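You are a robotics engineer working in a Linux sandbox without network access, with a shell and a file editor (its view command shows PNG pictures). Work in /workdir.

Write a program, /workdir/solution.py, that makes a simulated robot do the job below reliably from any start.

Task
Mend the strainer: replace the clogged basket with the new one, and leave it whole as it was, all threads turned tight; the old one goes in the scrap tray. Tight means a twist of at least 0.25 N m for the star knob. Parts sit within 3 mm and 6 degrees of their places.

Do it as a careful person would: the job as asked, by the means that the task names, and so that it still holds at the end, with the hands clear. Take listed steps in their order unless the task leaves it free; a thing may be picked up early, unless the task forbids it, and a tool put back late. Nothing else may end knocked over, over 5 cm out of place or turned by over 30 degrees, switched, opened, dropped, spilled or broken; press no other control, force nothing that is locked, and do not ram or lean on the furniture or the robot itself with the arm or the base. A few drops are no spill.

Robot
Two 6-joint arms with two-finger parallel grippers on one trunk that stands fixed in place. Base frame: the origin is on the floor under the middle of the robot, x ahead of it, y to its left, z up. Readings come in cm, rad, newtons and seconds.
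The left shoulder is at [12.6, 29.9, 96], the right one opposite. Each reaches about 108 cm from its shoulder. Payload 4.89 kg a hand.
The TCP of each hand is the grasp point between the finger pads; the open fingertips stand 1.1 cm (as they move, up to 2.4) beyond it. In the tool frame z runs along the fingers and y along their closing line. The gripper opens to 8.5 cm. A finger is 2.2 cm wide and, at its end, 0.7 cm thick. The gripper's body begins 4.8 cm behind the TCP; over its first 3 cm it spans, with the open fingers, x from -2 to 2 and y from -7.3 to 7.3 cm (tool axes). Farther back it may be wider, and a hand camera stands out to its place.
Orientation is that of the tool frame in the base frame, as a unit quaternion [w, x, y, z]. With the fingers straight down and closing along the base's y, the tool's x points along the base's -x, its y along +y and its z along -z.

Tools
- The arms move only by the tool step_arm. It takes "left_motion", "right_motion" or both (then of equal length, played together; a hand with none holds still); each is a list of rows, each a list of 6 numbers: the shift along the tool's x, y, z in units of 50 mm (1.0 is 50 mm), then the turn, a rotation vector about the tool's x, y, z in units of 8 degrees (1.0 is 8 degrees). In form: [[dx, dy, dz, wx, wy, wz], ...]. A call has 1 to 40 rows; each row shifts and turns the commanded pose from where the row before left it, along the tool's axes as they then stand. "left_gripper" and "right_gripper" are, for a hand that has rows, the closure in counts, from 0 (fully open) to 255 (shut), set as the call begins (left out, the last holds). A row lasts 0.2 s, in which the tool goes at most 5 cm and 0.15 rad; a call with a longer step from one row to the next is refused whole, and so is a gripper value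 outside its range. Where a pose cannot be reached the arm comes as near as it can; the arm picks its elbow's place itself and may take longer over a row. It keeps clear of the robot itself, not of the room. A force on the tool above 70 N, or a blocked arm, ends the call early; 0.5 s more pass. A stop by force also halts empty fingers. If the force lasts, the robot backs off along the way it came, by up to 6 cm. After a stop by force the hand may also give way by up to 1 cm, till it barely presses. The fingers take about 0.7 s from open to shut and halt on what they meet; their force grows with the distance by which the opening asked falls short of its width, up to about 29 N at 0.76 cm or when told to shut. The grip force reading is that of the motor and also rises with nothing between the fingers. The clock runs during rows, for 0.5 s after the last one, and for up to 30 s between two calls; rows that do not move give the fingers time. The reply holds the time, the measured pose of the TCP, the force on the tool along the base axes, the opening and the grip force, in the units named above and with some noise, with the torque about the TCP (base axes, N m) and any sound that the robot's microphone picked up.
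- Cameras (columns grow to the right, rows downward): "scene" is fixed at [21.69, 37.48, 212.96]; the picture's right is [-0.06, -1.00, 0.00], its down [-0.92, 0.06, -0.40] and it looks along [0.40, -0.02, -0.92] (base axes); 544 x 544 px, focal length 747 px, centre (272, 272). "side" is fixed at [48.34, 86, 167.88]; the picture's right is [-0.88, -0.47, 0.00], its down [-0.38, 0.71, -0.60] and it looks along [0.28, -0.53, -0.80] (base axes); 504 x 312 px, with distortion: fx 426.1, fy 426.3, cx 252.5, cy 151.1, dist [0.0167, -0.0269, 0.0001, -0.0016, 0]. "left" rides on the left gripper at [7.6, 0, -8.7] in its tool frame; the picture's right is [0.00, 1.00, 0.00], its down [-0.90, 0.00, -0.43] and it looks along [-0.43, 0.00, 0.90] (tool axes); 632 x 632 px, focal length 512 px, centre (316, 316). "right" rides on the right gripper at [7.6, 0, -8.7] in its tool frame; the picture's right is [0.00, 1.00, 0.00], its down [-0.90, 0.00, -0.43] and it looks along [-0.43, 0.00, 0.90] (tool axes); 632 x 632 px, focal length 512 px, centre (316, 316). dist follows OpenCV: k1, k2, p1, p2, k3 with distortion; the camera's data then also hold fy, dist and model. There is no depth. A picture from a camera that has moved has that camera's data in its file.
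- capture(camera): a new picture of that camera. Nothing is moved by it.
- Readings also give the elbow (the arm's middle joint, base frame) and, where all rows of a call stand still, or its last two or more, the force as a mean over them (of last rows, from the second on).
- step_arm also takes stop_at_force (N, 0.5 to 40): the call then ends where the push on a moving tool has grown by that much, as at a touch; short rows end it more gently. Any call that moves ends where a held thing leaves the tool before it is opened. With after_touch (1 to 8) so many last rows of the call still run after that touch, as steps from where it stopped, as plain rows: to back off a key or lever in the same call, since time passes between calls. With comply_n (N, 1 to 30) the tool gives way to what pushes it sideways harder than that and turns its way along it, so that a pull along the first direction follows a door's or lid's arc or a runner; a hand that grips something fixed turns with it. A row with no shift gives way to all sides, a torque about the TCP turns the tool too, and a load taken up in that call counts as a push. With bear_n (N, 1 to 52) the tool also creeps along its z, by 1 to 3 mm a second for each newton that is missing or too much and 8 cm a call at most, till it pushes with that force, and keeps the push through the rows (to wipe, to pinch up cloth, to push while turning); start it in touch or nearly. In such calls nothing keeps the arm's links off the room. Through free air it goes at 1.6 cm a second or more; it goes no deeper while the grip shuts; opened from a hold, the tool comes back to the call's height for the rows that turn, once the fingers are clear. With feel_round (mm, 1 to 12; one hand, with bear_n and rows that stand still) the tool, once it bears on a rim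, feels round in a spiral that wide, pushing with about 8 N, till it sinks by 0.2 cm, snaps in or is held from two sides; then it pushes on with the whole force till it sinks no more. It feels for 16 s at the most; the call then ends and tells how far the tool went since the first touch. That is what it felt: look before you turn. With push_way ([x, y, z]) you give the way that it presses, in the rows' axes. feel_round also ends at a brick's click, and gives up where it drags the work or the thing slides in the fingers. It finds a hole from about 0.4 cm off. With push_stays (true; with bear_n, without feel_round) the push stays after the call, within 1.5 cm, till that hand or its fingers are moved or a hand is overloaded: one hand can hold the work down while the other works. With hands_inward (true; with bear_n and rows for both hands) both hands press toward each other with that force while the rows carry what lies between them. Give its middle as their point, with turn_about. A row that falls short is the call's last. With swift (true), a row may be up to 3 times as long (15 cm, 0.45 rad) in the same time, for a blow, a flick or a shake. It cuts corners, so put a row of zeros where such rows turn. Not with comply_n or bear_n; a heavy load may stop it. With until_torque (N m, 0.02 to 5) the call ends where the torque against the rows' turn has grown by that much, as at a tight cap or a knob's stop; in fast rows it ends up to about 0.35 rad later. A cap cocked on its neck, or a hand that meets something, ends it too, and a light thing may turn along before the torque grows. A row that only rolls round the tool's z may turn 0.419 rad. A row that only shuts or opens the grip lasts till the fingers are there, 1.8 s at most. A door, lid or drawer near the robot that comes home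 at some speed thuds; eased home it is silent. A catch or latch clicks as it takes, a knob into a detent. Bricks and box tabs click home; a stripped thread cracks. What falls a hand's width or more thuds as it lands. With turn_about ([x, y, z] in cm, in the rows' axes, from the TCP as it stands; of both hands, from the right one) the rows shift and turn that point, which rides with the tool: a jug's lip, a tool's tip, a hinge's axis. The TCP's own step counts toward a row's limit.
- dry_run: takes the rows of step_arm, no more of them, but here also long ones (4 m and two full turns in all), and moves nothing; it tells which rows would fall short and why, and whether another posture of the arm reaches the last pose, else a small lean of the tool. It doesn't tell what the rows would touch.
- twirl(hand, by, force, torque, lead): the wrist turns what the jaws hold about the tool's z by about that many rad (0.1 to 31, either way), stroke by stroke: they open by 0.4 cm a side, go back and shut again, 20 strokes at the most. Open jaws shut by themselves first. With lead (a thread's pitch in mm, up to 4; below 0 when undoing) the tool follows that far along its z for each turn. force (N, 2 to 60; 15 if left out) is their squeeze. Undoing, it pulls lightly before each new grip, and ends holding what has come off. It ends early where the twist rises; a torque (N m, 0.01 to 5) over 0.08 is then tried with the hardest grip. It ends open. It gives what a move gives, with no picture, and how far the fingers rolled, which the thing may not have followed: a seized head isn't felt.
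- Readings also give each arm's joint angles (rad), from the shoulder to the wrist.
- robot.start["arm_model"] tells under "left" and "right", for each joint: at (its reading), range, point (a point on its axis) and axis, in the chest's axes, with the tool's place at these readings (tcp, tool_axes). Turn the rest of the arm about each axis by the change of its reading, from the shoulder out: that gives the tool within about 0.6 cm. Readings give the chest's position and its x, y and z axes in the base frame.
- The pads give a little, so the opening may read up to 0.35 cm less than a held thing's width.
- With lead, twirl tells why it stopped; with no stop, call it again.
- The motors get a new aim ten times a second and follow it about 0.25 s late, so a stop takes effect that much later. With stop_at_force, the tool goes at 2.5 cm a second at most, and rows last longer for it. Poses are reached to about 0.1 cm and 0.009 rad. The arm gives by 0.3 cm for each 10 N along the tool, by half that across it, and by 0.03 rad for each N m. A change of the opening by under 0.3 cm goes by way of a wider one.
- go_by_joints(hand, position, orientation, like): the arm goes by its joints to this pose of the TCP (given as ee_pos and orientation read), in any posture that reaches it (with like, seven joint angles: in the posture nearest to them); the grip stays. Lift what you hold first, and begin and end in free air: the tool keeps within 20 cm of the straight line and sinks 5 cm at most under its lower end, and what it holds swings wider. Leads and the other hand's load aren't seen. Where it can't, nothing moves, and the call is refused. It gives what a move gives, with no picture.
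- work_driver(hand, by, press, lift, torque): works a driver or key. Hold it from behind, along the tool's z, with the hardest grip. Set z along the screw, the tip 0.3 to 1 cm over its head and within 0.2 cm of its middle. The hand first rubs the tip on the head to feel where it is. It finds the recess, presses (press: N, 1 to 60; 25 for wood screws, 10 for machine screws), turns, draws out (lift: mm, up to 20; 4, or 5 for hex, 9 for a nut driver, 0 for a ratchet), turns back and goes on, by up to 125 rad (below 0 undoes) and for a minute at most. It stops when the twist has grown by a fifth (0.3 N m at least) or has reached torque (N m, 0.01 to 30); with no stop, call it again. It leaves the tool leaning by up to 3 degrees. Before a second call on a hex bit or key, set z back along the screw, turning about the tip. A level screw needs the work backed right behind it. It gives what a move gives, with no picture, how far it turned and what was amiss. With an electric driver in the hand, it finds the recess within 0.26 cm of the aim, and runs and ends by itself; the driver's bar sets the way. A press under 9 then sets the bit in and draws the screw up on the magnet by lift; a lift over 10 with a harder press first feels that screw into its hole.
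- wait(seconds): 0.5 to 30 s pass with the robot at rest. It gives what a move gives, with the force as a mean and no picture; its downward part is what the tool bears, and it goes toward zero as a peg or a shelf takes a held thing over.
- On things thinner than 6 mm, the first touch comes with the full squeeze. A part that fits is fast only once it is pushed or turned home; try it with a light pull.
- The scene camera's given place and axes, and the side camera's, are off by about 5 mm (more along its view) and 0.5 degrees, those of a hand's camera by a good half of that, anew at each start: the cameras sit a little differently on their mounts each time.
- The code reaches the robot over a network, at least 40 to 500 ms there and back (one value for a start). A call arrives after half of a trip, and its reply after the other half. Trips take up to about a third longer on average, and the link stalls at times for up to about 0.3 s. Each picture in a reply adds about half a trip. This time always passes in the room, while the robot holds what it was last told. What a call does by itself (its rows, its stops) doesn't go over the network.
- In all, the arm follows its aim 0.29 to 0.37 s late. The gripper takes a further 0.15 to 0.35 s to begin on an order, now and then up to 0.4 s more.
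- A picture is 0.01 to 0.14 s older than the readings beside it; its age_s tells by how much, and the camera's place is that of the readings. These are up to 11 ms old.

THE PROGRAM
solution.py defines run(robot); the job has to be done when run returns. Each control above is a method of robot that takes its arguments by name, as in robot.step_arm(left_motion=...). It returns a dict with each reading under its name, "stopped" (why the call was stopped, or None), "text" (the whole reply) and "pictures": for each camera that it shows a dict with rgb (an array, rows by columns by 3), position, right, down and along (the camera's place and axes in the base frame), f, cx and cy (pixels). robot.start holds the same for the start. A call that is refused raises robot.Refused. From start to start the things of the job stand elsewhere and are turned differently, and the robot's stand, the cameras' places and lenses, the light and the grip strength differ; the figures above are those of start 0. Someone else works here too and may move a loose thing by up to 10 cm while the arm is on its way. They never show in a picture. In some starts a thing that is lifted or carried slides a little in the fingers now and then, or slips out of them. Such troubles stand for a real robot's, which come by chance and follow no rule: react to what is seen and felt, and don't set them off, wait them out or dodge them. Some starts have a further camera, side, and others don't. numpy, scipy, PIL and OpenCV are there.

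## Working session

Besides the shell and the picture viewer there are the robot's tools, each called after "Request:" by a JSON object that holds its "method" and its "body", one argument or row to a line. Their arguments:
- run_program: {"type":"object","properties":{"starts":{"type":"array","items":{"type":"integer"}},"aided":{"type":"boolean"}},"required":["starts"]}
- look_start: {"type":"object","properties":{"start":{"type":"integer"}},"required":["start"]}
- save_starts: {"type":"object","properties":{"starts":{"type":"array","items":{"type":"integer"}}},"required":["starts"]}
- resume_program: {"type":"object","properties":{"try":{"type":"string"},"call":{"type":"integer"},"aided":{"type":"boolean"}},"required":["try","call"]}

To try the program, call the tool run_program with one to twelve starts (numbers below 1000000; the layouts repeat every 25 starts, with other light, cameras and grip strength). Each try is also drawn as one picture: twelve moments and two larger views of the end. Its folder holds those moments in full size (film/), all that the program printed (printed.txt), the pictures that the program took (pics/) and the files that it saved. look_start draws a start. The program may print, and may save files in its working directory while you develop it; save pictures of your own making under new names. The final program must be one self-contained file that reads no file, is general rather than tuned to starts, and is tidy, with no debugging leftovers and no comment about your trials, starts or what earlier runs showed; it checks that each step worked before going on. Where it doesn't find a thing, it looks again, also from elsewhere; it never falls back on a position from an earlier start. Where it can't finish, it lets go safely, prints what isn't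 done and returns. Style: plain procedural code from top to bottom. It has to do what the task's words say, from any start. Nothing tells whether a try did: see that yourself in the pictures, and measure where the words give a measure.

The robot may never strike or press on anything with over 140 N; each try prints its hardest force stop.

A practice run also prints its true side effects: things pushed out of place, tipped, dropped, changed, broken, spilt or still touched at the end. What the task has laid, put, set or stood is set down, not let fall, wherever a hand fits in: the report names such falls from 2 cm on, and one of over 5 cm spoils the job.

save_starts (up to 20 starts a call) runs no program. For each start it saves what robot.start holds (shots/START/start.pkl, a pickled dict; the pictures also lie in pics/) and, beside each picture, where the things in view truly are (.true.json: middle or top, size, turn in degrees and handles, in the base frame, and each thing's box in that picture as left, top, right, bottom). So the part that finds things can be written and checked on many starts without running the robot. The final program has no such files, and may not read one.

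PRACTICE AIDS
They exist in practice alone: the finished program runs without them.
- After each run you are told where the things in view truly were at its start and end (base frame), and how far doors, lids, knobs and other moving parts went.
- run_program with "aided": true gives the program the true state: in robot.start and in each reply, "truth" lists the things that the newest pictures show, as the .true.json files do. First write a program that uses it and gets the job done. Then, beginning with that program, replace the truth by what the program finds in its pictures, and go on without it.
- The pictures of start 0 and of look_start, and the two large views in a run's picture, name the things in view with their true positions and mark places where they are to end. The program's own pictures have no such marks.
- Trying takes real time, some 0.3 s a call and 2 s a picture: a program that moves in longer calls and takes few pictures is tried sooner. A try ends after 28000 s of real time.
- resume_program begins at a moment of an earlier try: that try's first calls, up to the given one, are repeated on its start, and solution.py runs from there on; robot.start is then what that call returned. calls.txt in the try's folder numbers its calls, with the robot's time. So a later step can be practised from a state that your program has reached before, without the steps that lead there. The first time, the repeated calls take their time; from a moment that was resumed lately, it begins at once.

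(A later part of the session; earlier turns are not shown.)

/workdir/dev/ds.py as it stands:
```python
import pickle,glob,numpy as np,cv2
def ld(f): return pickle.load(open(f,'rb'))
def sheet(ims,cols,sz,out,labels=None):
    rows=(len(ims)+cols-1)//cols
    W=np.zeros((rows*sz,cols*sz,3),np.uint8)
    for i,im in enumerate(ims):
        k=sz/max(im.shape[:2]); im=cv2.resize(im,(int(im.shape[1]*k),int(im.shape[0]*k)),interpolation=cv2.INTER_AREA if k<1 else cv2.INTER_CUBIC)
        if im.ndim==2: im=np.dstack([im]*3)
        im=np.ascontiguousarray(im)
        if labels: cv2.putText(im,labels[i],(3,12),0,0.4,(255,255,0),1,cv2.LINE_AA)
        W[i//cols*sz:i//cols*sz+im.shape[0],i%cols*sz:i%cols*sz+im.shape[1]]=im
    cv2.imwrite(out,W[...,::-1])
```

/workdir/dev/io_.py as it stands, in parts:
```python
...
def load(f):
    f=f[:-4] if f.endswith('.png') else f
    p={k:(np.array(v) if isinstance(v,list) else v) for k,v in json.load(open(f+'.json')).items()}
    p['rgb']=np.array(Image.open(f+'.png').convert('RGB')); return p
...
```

View /tmp/v/a.png

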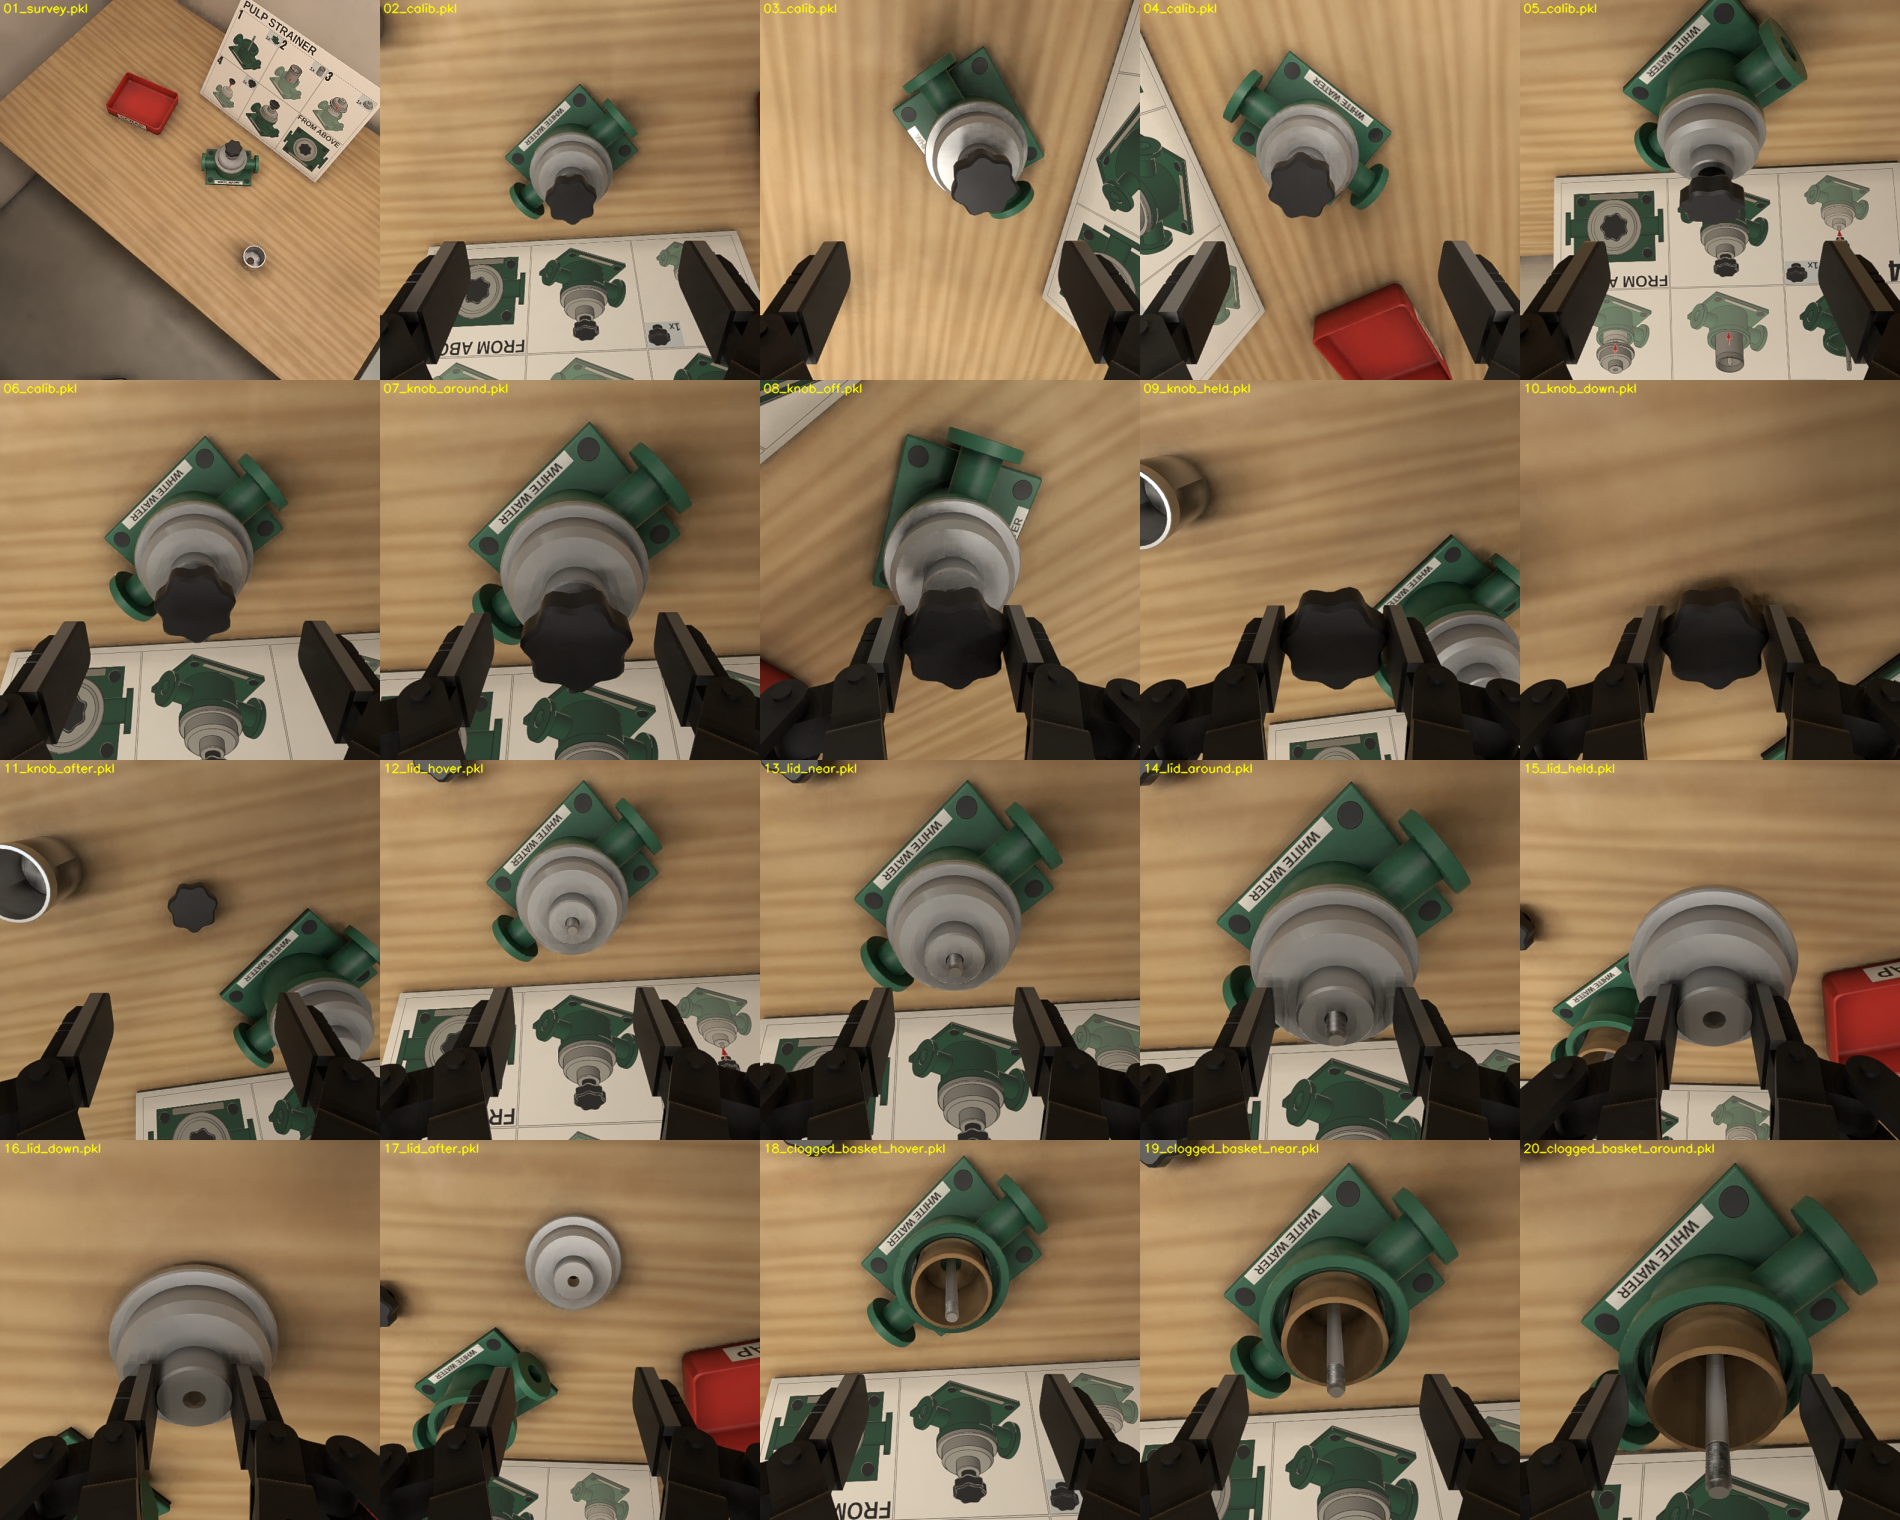

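View /tmp/v/b.png

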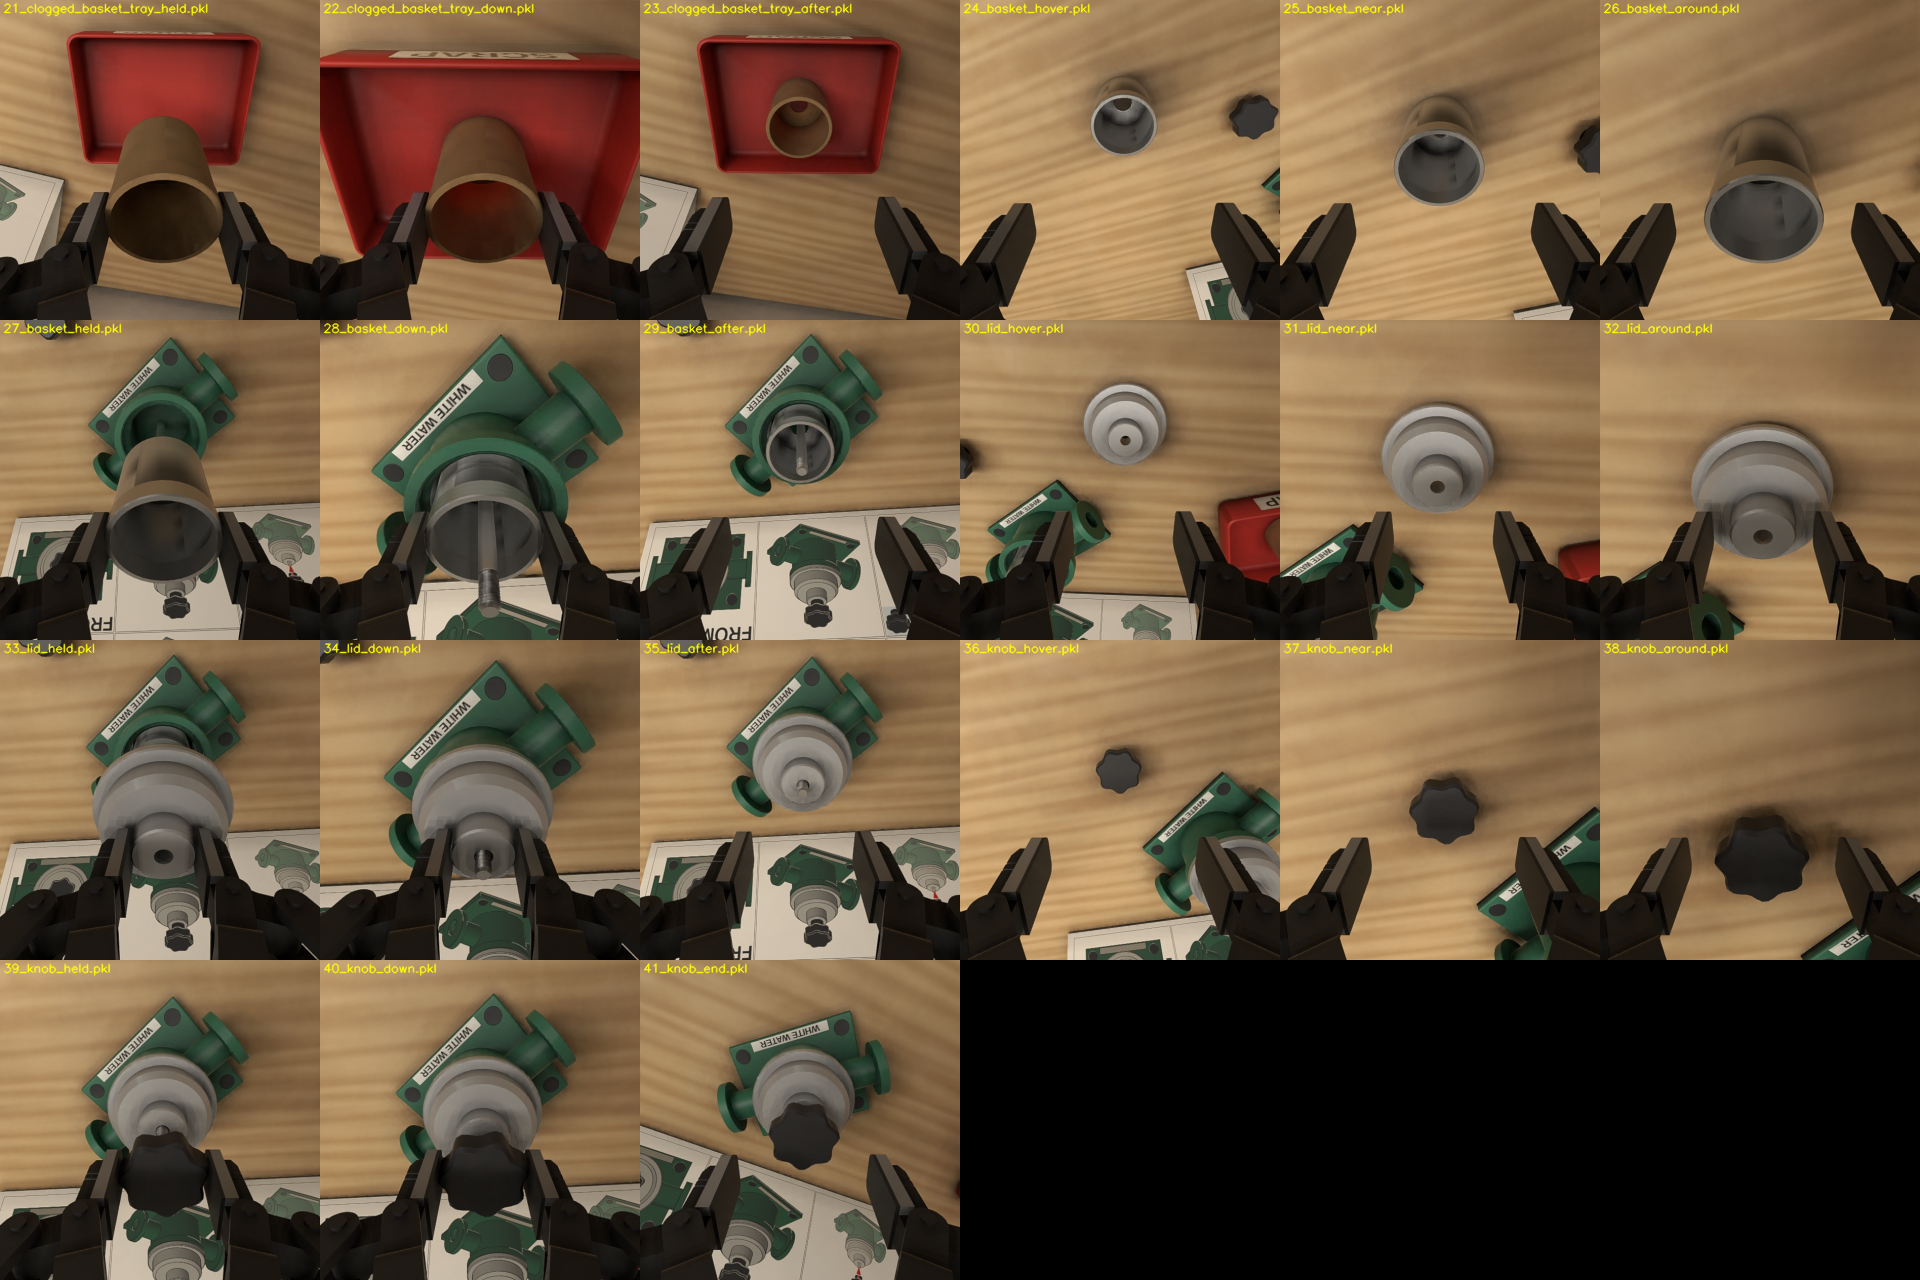

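```bash
cd /workdir/dev; python - <<'E'
import json,glob,collections
S=collections.defaultdict(set)
for f in glob.glob('../shots/*/pics/*scene*.true.json'):
    t=json.load(open(f))
    for x in (t if isinstance(t,list) else t['things']):
        S[x['name']].add(tuple(x.get('size',())))
for k,v in S.items(): print(k,sorted(v)[:6],len(v))
from ds import *
d=ld('../runs/009_start8/15_lid_held.pkl')
print({k:v for k,v in d['pic'].items() if k!='rgb'}); print(d['pose'],d['opening'])
for k,v in d['truth'].items(): print(v)
E
tail -5 ../runs/009_start1/printed.txt; ls -la ../runs/009_start1
```

```text
strainer housing [(15.0, 10.4, 11.7)] 1
basket [(5.3, 5.3, 6.9)] 1
strainer lid [(8.2, 8.2, 4.8)] 1
star knob [(4.3, 4.3, 2.9)] 1
scrap [(16.4, 12.4)] 1
scrap tray [(17.0, 13.0, 4.0)] 1
leaflet [(42.0, 19.3, 26.5)] 1
{'position': array([ 69.74,  28.99, 100.61]), 'right': array([9.e-04, 1.e+00, 4.e-03]), 'down': array([ 0.8634, -0.0028,  0.5045]), 'along': array([ 0.5046,  0.0031, -0.8634]), 'f': 512.5, 'cx': 316.0, 'cy': 316.0, 'age_s': 0.119}
(array([77.95, 29.02, 92.65]), array([[-0.99646919,  0.00183042,  0.08393931],
       [ 0.0021665 ,  0.99999   ,  0.0039129 ],
       [-0.0839313 ,  0.00408094, -0.99646319]])) 3.21
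{'name': 'strainer housing', 'centre': [92.6, 19.3, 79.8], 'size': [15.0, 10.4, 11.7], 'yaw': -53.0, 'tilt': 0, 'foot_top_z': [74.0, 85.7]}
{'name': 'basket', 'centre': [75.8, -0.7, 77.4], 'size': [5.3, 5.3, 6.9], 'yaw': 143.0, 'tilt': 0, 'foot_top_z': [74.0, 80.9]}
{'name': 'strainer lid', 'centre': [78.0, 29.0, 89.2], 'size': [8.2, 8.2, 4.8], 'yaw': -47.0, 'tilt': 1, 'foot_top_z': [86.8, 91.7]}
{'name': 'star knob', 'centre': [81.6, 10.9, 75.4], 'size': [4.3, 4.3, 2.9], 'yaw': -60.0, 'tilt': 0, 'foot_top_z': [74.0, 76.9]}
{'name': 'scrap', 'top': [92.0, 50.1, 74.4], 'size': [16.4, 12.4], 'yaw': -77.0}
{'name': 'leaflet', 'centre': [114.4, 18.9, 87.3], 'size': [42.0, 19.3, 26.5], 'yaw': -93.0, 'tilt': 0, 'foot_top_z': [74.0, 100.5]}
{'name': 'scrap tray', 'centre': [92.0, 50.1, 76.0], 'size': [17.0, 13.0, 4.0], 'yaw': -77.0, 'tilt': 0, 'foot_top_z': [74.0, 78.0]}
{'name': 'clogged basket', 'centre': [92.6, 19.3, 78.7], 'size': [5.3, 5.3, 6.9], 'yaw': -53.0, 'tilt': 0, 'foot_top_z': [75.3, 82.2]}
  cap 16 lost_knob_lid_basket [('basket', [80.1, 11.7, 77.4], 0), ('strainer lid', [68.2, 19.3, 76.4], 0), ('star knob', [68.2, 42.8, 75.4], 0)]
move [ 68.6  20.3 100. ] t 296.9 p [68.82, 20.35, 100.29] F [-0.2, -0.5, -0.2] T [0.0, -0.02, -0.02] op 8.5 g 0.1 el 1.419 |  
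  cap 17 lost_knob_lid_basket [('basket', [80.1, 11.7, 77.4], 0), ('strainer lid', [68.2, 19.3, 76.4], 0), ('star knob', [68.2, 42.8, 75.4], 0), ('clogged basket', [80.2, 33.0, 78.7], 0)]
move [ 42.  42. 110.] t 301.4 p [41.73, 42.04, 109.86] F [1.0, -0.5, 0.4] T [-0.01, 0.0, 0.03] op 8.5 g 0.0 el 1.991 |  
  cap 18 lost_knob_lid_basket [('basket', [80.1, 11.7, 77.4], 0), ('strainer lid', [68.2, 19.3, 76.4], 0), ('star knob', [68.2, 42.8, 75.4], 0), ('clogged basket', [80.2, 33.0, 78.7], 0)]
total 21464
drwxr-xr-x  4 agent agent    4096 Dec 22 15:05 .
drwxr-xr-x 11 agent agent    4096 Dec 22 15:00 ..
-rw-r--r--  1 agent agent  889250 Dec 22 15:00 01_survey.pkl
-rw-r--r--  1 agent agent 1199961 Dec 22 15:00 02_calib.pkl
-rw-r--r--  1 agent agent 1199980 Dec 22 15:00 03_calib.pkl
-rw-r--r--  1 agent agent 1199980 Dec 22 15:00 04_calib.pkl
-rw-r--r--  1 agent agent 1199980 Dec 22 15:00 05_calib.pkl
-rw-r--r--  1 agent agent 1199980 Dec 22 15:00 06_calib.pkl
-rw-r--r--  1 agent agent 1199986 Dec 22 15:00 07_knob_around.pkl
-rw-r--r--  1 agent agent 1199983 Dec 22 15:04 08_knob_off.pkl
-rw-r--r--  1 agent agent 1199984 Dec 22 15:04 09_knob_held.pkl
-rw-r--r--  1 agent agent 1199984 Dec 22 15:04 10_knob_down.pkl
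-rw-r--r--  1 agent agent 1199985 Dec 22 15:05 11_knob_after.pkl
-rw-r--r--  1 agent agent 1199984 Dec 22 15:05 12_lid_hover.pkl
-rw-r--r--  1 agent agent 1199983 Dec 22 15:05 13_lid_near.pkl
-rw-r--r--  1 agent agent 1199985 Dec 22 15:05 14_lid_around.pkl
-rw-r--r--  1 agent agent 1200113 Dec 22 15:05 15_lid_held.pkl
-rw-r--r--  1 agent agent 1200162 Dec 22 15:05 16_lost_knob_lid_basket.pkl
-rw-r--r--  1 agent agent 1200177 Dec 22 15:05 17_lost_knob_lid_basket.pkl
-rw-r--r--  1 agent agent  889751 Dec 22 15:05 18_lost_knob_lid_basket.pkl
-rw-r--r--  1 agent agent     941 Jan  1  1970 calls.txt
drwxr-xr-x  2 agent agent    4096 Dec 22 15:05 film
-rw-r--r--  1 agent agent  940564 Jan  1  1970 film.png
drwxr-xr-x  2 agent agent    4096 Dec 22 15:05 pics
-rw-r--r--  1 agent agent    5438 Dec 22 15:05 printed.txt
-rw-r--r--  1 agent agent    8513 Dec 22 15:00 solution.py
```

```bash
cd /workdir/dev; cat > vis.py <<'E'
import cv2
import numpy as np
from scipy import ndimage
from scipy.spatial.transform import Rotation

# Outlines of the turned parts: (radius, height over the foot), in cm.
BASKET = [(0.85, 0), (2.6, 0), (2.6, 5.7), (2.65, 5.7), (2.65, 6.9), (2.45, 6.9), (2.45, 0.2), (0.85, 0.2)]
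OUTLINE = {
    "knob": [(0.4, 0), (0.95, 0), (0.95, 1.4), (2.0, 1.4), (2.0, 2.7), (1.8, 2.9), (0, 2.9), (0, 2.0), (0.4, 2.0)],
    "lid": [(2.9, 0), (3.35, 0), (3.35, 0.75), (4.1, 0.75), (4.1, 1.35), (3.4, 1.35), (3.4, 3.05), (3.0, 3.45),
            (1.52, 3.45), (1.52, 4.8), (0.47, 4.8), (0.47, 2.9), (2.9, 2.9)],
    "old basket": BASKET,
    "new basket": BASKET,
    "housing": [(0, 0.8), (3.7, 0.8), (3.7, 5.4), (4.1, 5.4), (4.1, 6.45), (3.5, 6.45), (3.5, 5.7), (2.95, 5.7),
                (2.95, 1.3), (0.38, 1.3), (0.38, 11.7), (0, 11.7)],
    "pipe": [(1.0, 3.3), (1.4, 3.3), (1.4, 6.7), (2.5, 6.7), (2.5, 7.5), (1.0, 7.5)],
}
PIPE_HEIGHT = 3.3
PLATE = (6.0, 5.05, 0.8)
BOLT = (4.95, 3.97, 0.7)
LOBE = [0.075, 0.0]
CACHE = {}
UP = np.array([0.0, 0.0, 1.0])


def turn(vector):
    return Rotation.from_rotvec(np.radians(vector)).as_matrix()


def project(pic, points):
    d = (points - pic["position"]) @ pic["axes"]
    return d[..., :2] / np.maximum(d[..., 2:], 0.5) * pic["f"] + (pic["cx"] - 0.5, pic["cy"] - 0.5)


def sample(image, uv):
    flat = uv.reshape(-1, 2).astype(np.float32)
    padded = np.concatenate([flat, np.zeros((1000 - len(flat) % 1000, 2), np.float32)]).reshape(-1, 1000, 2)
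    values = cv2.remap(image, padded, None, cv2.INTER_LINEAR)
    return values.reshape((-1,) + image.shape[2:])[:len(flat)].reshape(uv.shape[:-1] + image.shape[2:])


def lobes(angle):
    return 1 + LOBE[0] * np.cos(7 * angle) + LOBE[1] * np.cos(14 * angle)


def ring(radius, height, spacing, lobed=False):
    angle = np.linspace(0, 2 * np.pi, max(10, int(2 * np.pi * radius / spacing)), endpoint=False)
    a = np.stack([angle, angle + 0.001])
    r = radius * lobes(a) if lobed else radius
    points = np.stack([r * np.cos(a), r * np.sin(a), np.full(a.shape, height)], -1)
    return points[0], points[1] - points[0]


def line(start, end, spacing):
    start, end = np.array(start, float), np.array(end, float)
    n = max(1, int(np.linalg.norm(end - start) / spacing))
    return start + np.outer((np.arange(n) + 0.5) / n, end - start), np.tile(end - start, (n, 1))


def turned_edges(name, eye, spacing):
    curves = []
    outline = OUTLINE[name]
    for (r, z), (r2, z2) in zip(outline, outline[1:] + outline[:1]):
        lobed = name == "knob" and r > 1.5
        if r > 0:
            curves.append(ring(r, z, spacing, lobed))
        if r == r2 and z2 > z + 0.4 and 0 < r < np.hypot(*eye[:2]) and not lobed:
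            for side in (-1, 1):
                a = np.arctan2(eye[1], eye[0]) + side * np.arccos(r / np.hypot(*eye[:2]))
                curves.append(line([r * np.cos(a), r * np.sin(a), z], [r * np.cos(a), r * np.sin(a), z2], spacing))
    return curves


def model_edges(name, eye, spacing):
    curves = turned_edges(name, eye, spacing)
    if name == "housing":
        x, y, z = PLATE
        for s in (-1, 1):
            curves += [line([-x, s * y, z], [x, s * y, z], spacing), line([s * x, -y, z], [s * x, y, z], spacing)]
            for t in (-1, 1):
                points, tangents = ring(BOLT[2], z, spacing / 2)
                curves.append((points + (s * BOLT[0], t * BOLT[1], 0), tangents))
            axes, origin = turn([0, 90 * s, 0]), PIPE_HEIGHT * UP
            curves += [(p @ axes.T + origin, t @ axes.T) for p, t in turned_edges("pipe", (eye - origin) @ axes, spacing)]
    return curves


def in_outline(name, radius, height):
    if name not in CACHE:
        mask = np.zeros((650, 250), np.uint8)
        cv2.fillPoly(mask, [np.int32(np.round(np.array(OUTLINE[name]) * 50)) + (0, 5)], 1)
        CACHE[name] = cv2.erode(mask, np.ones((3, 3), np.uint8)) > 0
    return CACHE[name][np.clip(height * 50 + 5.5, 0, 649).astype(int), np.minimum(radius * 50 + 0.5, 249).astype(int)]


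def inside(name, points):
    x, y, z = np.moveaxis(points, -1, 0)
    radius = np.hypot(x, y)
    if name == "knob":
        radius = np.where(z > 1.4, radius / lobes(np.arctan2(y, x)), radius)
    solid = in_outline(name, radius, z)
    if name == "housing":
        solid |= (abs(x) < PLATE[0]) & (abs(y) < PLATE[1]) & (z < PLATE[2] - 0.02)
        solid |= in_outline("pipe", np.hypot(y, z - PIPE_HEIGHT), abs(x))
    return solid


def visible(pic, name, pose, spacing, others=()):
    p, R = pose
    curves = model_edges(name, (pic["position"] - p) @ R, spacing)
    points, tangents = (np.concatenate(c) for c in zip(*curves))
    ids = np.concatenate([np.full(len(c[0]), i) for i, c in enumerate(curves)])
    world = p + points @ R.T
    keep = np.flatnonzero(sample(pic["clear"], project(pic, world)) > 0.5)
    for other, (q, Q) in [(name, pose)] + list(others):
        start = np.float32((world[keep] - q) @ Q)
        ray = np.float32((pic["position"] - q) @ Q) - start
        ray /= np.linalg.norm(ray, axis=1, keepdims=True)
        steps = np.float32(np.r_[np.arange(0.06, 7, 0.13), np.arange(7, 13, 0.4)])
        keep = keep[~inside(other, start[:, None] + steps[:, None] * ray[:, None]).any(1)]
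    return points[keep], tangents[keep] / np.linalg.norm(tangents[keep], axis=1, keepdims=True), ids[keep]


def picture_normals(pic, points, tangents):
    uv = project(pic, points)
    along = project(pic, points + 0.01 * tangents) - uv
    along /= np.linalg.norm(along, axis=-1, keepdims=True) + 1e-9
    return uv, along[..., ::-1] * (1, -1)


def prepare(pic, tool_pose=None, opening=8.5):
    pic = dict(pic)
    pic["position"] = np.array(pic["position"], float)
    pic["axes"] = np.column_stack([pic["right"], pic["down"], pic["along"]])
    rgb = cv2.GaussianBlur(pic["rgb"].astype(np.float32), (0, 0), 0.9)
    pic["tone"] = np.log(rgb + 25)
    gradient = cv2.Sobel(pic["tone"], cv2.CV_32F, 1, 0) / 8 + 1j * cv2.Sobel(pic["tone"], cv2.CV_32F, 0, 1) / 8
    field = (gradient ** 2).mean(2)
    field /= abs(field) + 0.02 ** 2
    clear = np.zeros(rgb.shape[:2], np.uint8)
    clear[3:-3, 3:-3] = 1
    if tool_pose is not None:
        p, R = tool_pose
        tip = fingertip(opening)
        for side in (-1, 1):
            for x, y0, y1, z0, z1 in ((1.2, -0.1, 1.0, tip - 4.2, tip + 0.1), (1.2, 0.3, 1.6, tip - 4.2, tip - 1.5),
                                      (2.0, 0.2, 3.2, -6.0, tip - 3.9)):
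                box = np.array([(a, side * (opening / 2 + b), c) for a in (-x, x) for b in (y0, y1) for c in (z0, z1)])
                cv2.fillConvexPoly(clear, cv2.convexHull(np.int32(project(pic, p + box @ R.T))), 0)
    pic["clear"] = clear.astype(np.float32)
    pic["field"] = np.float32(np.dstack([field.real, field.imag]) * clear[..., None])
    return pic


def fingertip(opening):
    return np.interp(opening, [0, 3.1, 4.3, 5.3, 6.8, 8.5], [2.4, 2.37, 2.23, 2.06, 1.7, 1.1])


def match_edges(pic, uv, normals, reach):
    steps = np.arange(-reach - 1.5, reach + 1.6, 0.5)
    across = uv[:, None] + steps[:, None] * normals[:, None]
    along = (normals[:, ::-1] * (1, -1))[:, None]
    tone = sum(sample(pic["tone"], across + k * along) for k in (-2, -1, 0, 1, 2)) / 5
    slope = np.linalg.norm(tone[:, 2:] - tone[:, :-2], axis=-1) / np.sqrt(3)
    before, here, after = slope[:, :-2], slope[:, 1:-1], slope[:, 2:]
    offsets = steps[2:-2] + 0.25 * (before - after) / np.minimum(before - 2 * here + after, -1e-9)
    strength = np.where((here > before) & (here >= after), here ** 2 / (here ** 2 + 0.015 ** 2), 0)
    best = (strength * np.sqrt(here) * np.exp(-(steps[2:-2] / reach) ** 2)).argmax(1)
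    rows = np.arange(len(uv))
    strength = strength[rows, best]
    return np.where(strength > 0, offsets[rows, best], 0), strength


def shifted(pose, x, frame, pivot):
    p, R = pose
    T = frame @ turn(x[3:6]) @ frame.T
    return pivot + T @ (p - pivot) + frame @ x[:3], T @ R @ turn(x[6] * UP)


def remounted(pic, x):
    return dict(pic, position=pic["position"] + pic["axes"] @ x[:3], axes=pic["axes"] @ turn(x[3:]))


def refine(pics, name, pose, spread, frame=np.eye(3), pivot=None, others=(), reaches=(5, 3.5, 2.5, 2)):
    spread = np.array(spread, float)
    pivot = pose[0] if pivot is None else pivot
    free = np.flatnonzero(spread)
    x = np.zeros(len(spread))

    def views(x):
        return [remounted(pic, x[7:]) for pic in pics] if len(x) > 7 else pics

    def distances(x):
        p, R = shifted(pose, x, frame, pivot)
        return np.concatenate([((project(pic, p + points @ R.T) - target) * normals).sum(1)
                               for pic, (points, target, normals, _) in zip(views(x), matches)])

    for reach in reaches:
        p, R = shifted(pose, x, frame, pivot)
        matches = []
        for pic in views(x):
            points, tangents, _ = visible(pic, name, (p, R), 0.2, others(p, R) if callable(others) else others)
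            uv, normals = picture_normals(pic, p + points @ R.T, tangents @ R.T)
            offsets, strength = match_edges(pic, uv, normals, reach)
            matches.append((points, uv + offsets[:, None] * normals, normals, strength))
        strength = np.concatenate([m[3] for m in matches])
        for _ in range(3):
            error = distances(x)
            slopes = np.column_stack([(distances(x + 0.01 * spread * (np.arange(len(x)) == i)) - error) / 0.01 for i in free])
            weight = 0.2 * strength / (1 + (error / (0.3 * reach)) ** 2)
            step = np.linalg.solve(slopes.T @ (weight[:, None] * slopes) + np.eye(len(free)),
                                   slopes.T @ (weight * error) + x[free] / spread[free])
            x[free] -= step * spread[free]
    quality = (strength * np.exp(-(distances(x) / 1.2) ** 2)).sum() / (len(strength) + 10)
    return shifted(pose, x, frame, pivot), quality, x
E
cat > tst.py <<'E'
from ds import *
import vis
from vis import *
TN={'knob':'star knob','lid':'strainer lid','old basket':'clogged basket','new basket':'basket','housing':'strainer housing'}
def tpose(d,n):
    t=d['truth'][TN[n]]; return np.array([*t['centre'][:2],t['foot_top_z'][0]],float),turn([0,0,t['yaw']])
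def pp(d,cal=None):
    pic=prepare(d['pic'],d['pose'] if d['cam'] in('left','right') else None,d['opening'])
    return pic if cal is None else remounted(pic,cal)
def draw(pic,items,k=2,crop=True):
    im=cv2.resize(pic['rgb'],None,fx=k,fy=k,interpolation=cv2.INTER_CUBIC); U=[]
    im=np.ascontiguousarray((255*(im/255.)**0.7).astype(np.uint8))
    for n,pose in items:
        pts,tn,ids=visible(pic,n,pose,0.2,[i for i in items if i[0]!=n])
        uv=project(pic,pose[0]+pts@pose[1].T); U.append(uv)
        for u in uv: cv2.circle(im,tuple(np.int32(((u+.5)*k-.5)*16)),14,(255,0,255),-1,cv2.LINE_AA,4)
    if crop:
        U=np.concatenate(U); c=(U.min(0)+U.max(0))/2; h=(U.max(0)-U.min(0)).max()/2+12
        a=np.int32(np.maximum(c-h,0)*k); b=np.int32((c+h)*k); im=im[a[1]:b[1],a[0]:b[0]]
    return im
def stack(p,R): return [('lid',(p+5.7*UP,R)),('knob',(p+10.5*UP,R))]
CAL=[1,1,.5,0,0,0,3]+[.4]*3+[.5]*3
def calib(run,reaches=(12,9,7,5,3.5,2.5,2,2)):
    ds=[ld(f) for f in sorted(glob.glob(f'../runs/009_start{run}/*calib.pkl'))]
    pics=[pp(d) for d in ds]; t=tpose(ds[0],'housing')
    pose,q,x=refine(pics,'housing',t,CAL,others=stack,reaches=reaches)
    return ds,pics,pose,q,x
if __name__=='__main__':
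    import time
    ims=[]
    for run in (1,8,9,15):
        t=time.time(); ds,pics,pose,q,x=calib(run); print(run,x.round(2),round(q,2),round(time.time()-t,1))
        if run==8:
            for p in pics[1:]: ims.append(draw(remounted(p,x[7:]),[('housing',pose)]+stack(*pose),3))
    sheet(ims,2,950,'/tmp/v/a.png')
E
python tst.py
```

```text
1 [ 0.14 -0.07 -0.09  0.    0.    0.    0.08 -0.21 -0.12 -0.24 -0.21 -0.31
  0.05] 0.52 0.8
8 [ 0.15  0.07 -0.02  0.    0.    0.   -0.15 -0.26  0.22 -0.28  0.75  0.09
  0.22] 0.57 0.7
9 [-0.04  0.    0.01  0.    0.    0.    0.59  0.36  0.16 -0.25 -0.19  0.06
 -0.07] 0.6 0.8
15 [-0.01  0.07 -0.09  0.    0.    0.   -0.09  0.09 -0.08 -0.05 -0.17 -0.04
 -0.39] 0.59 0.7
```

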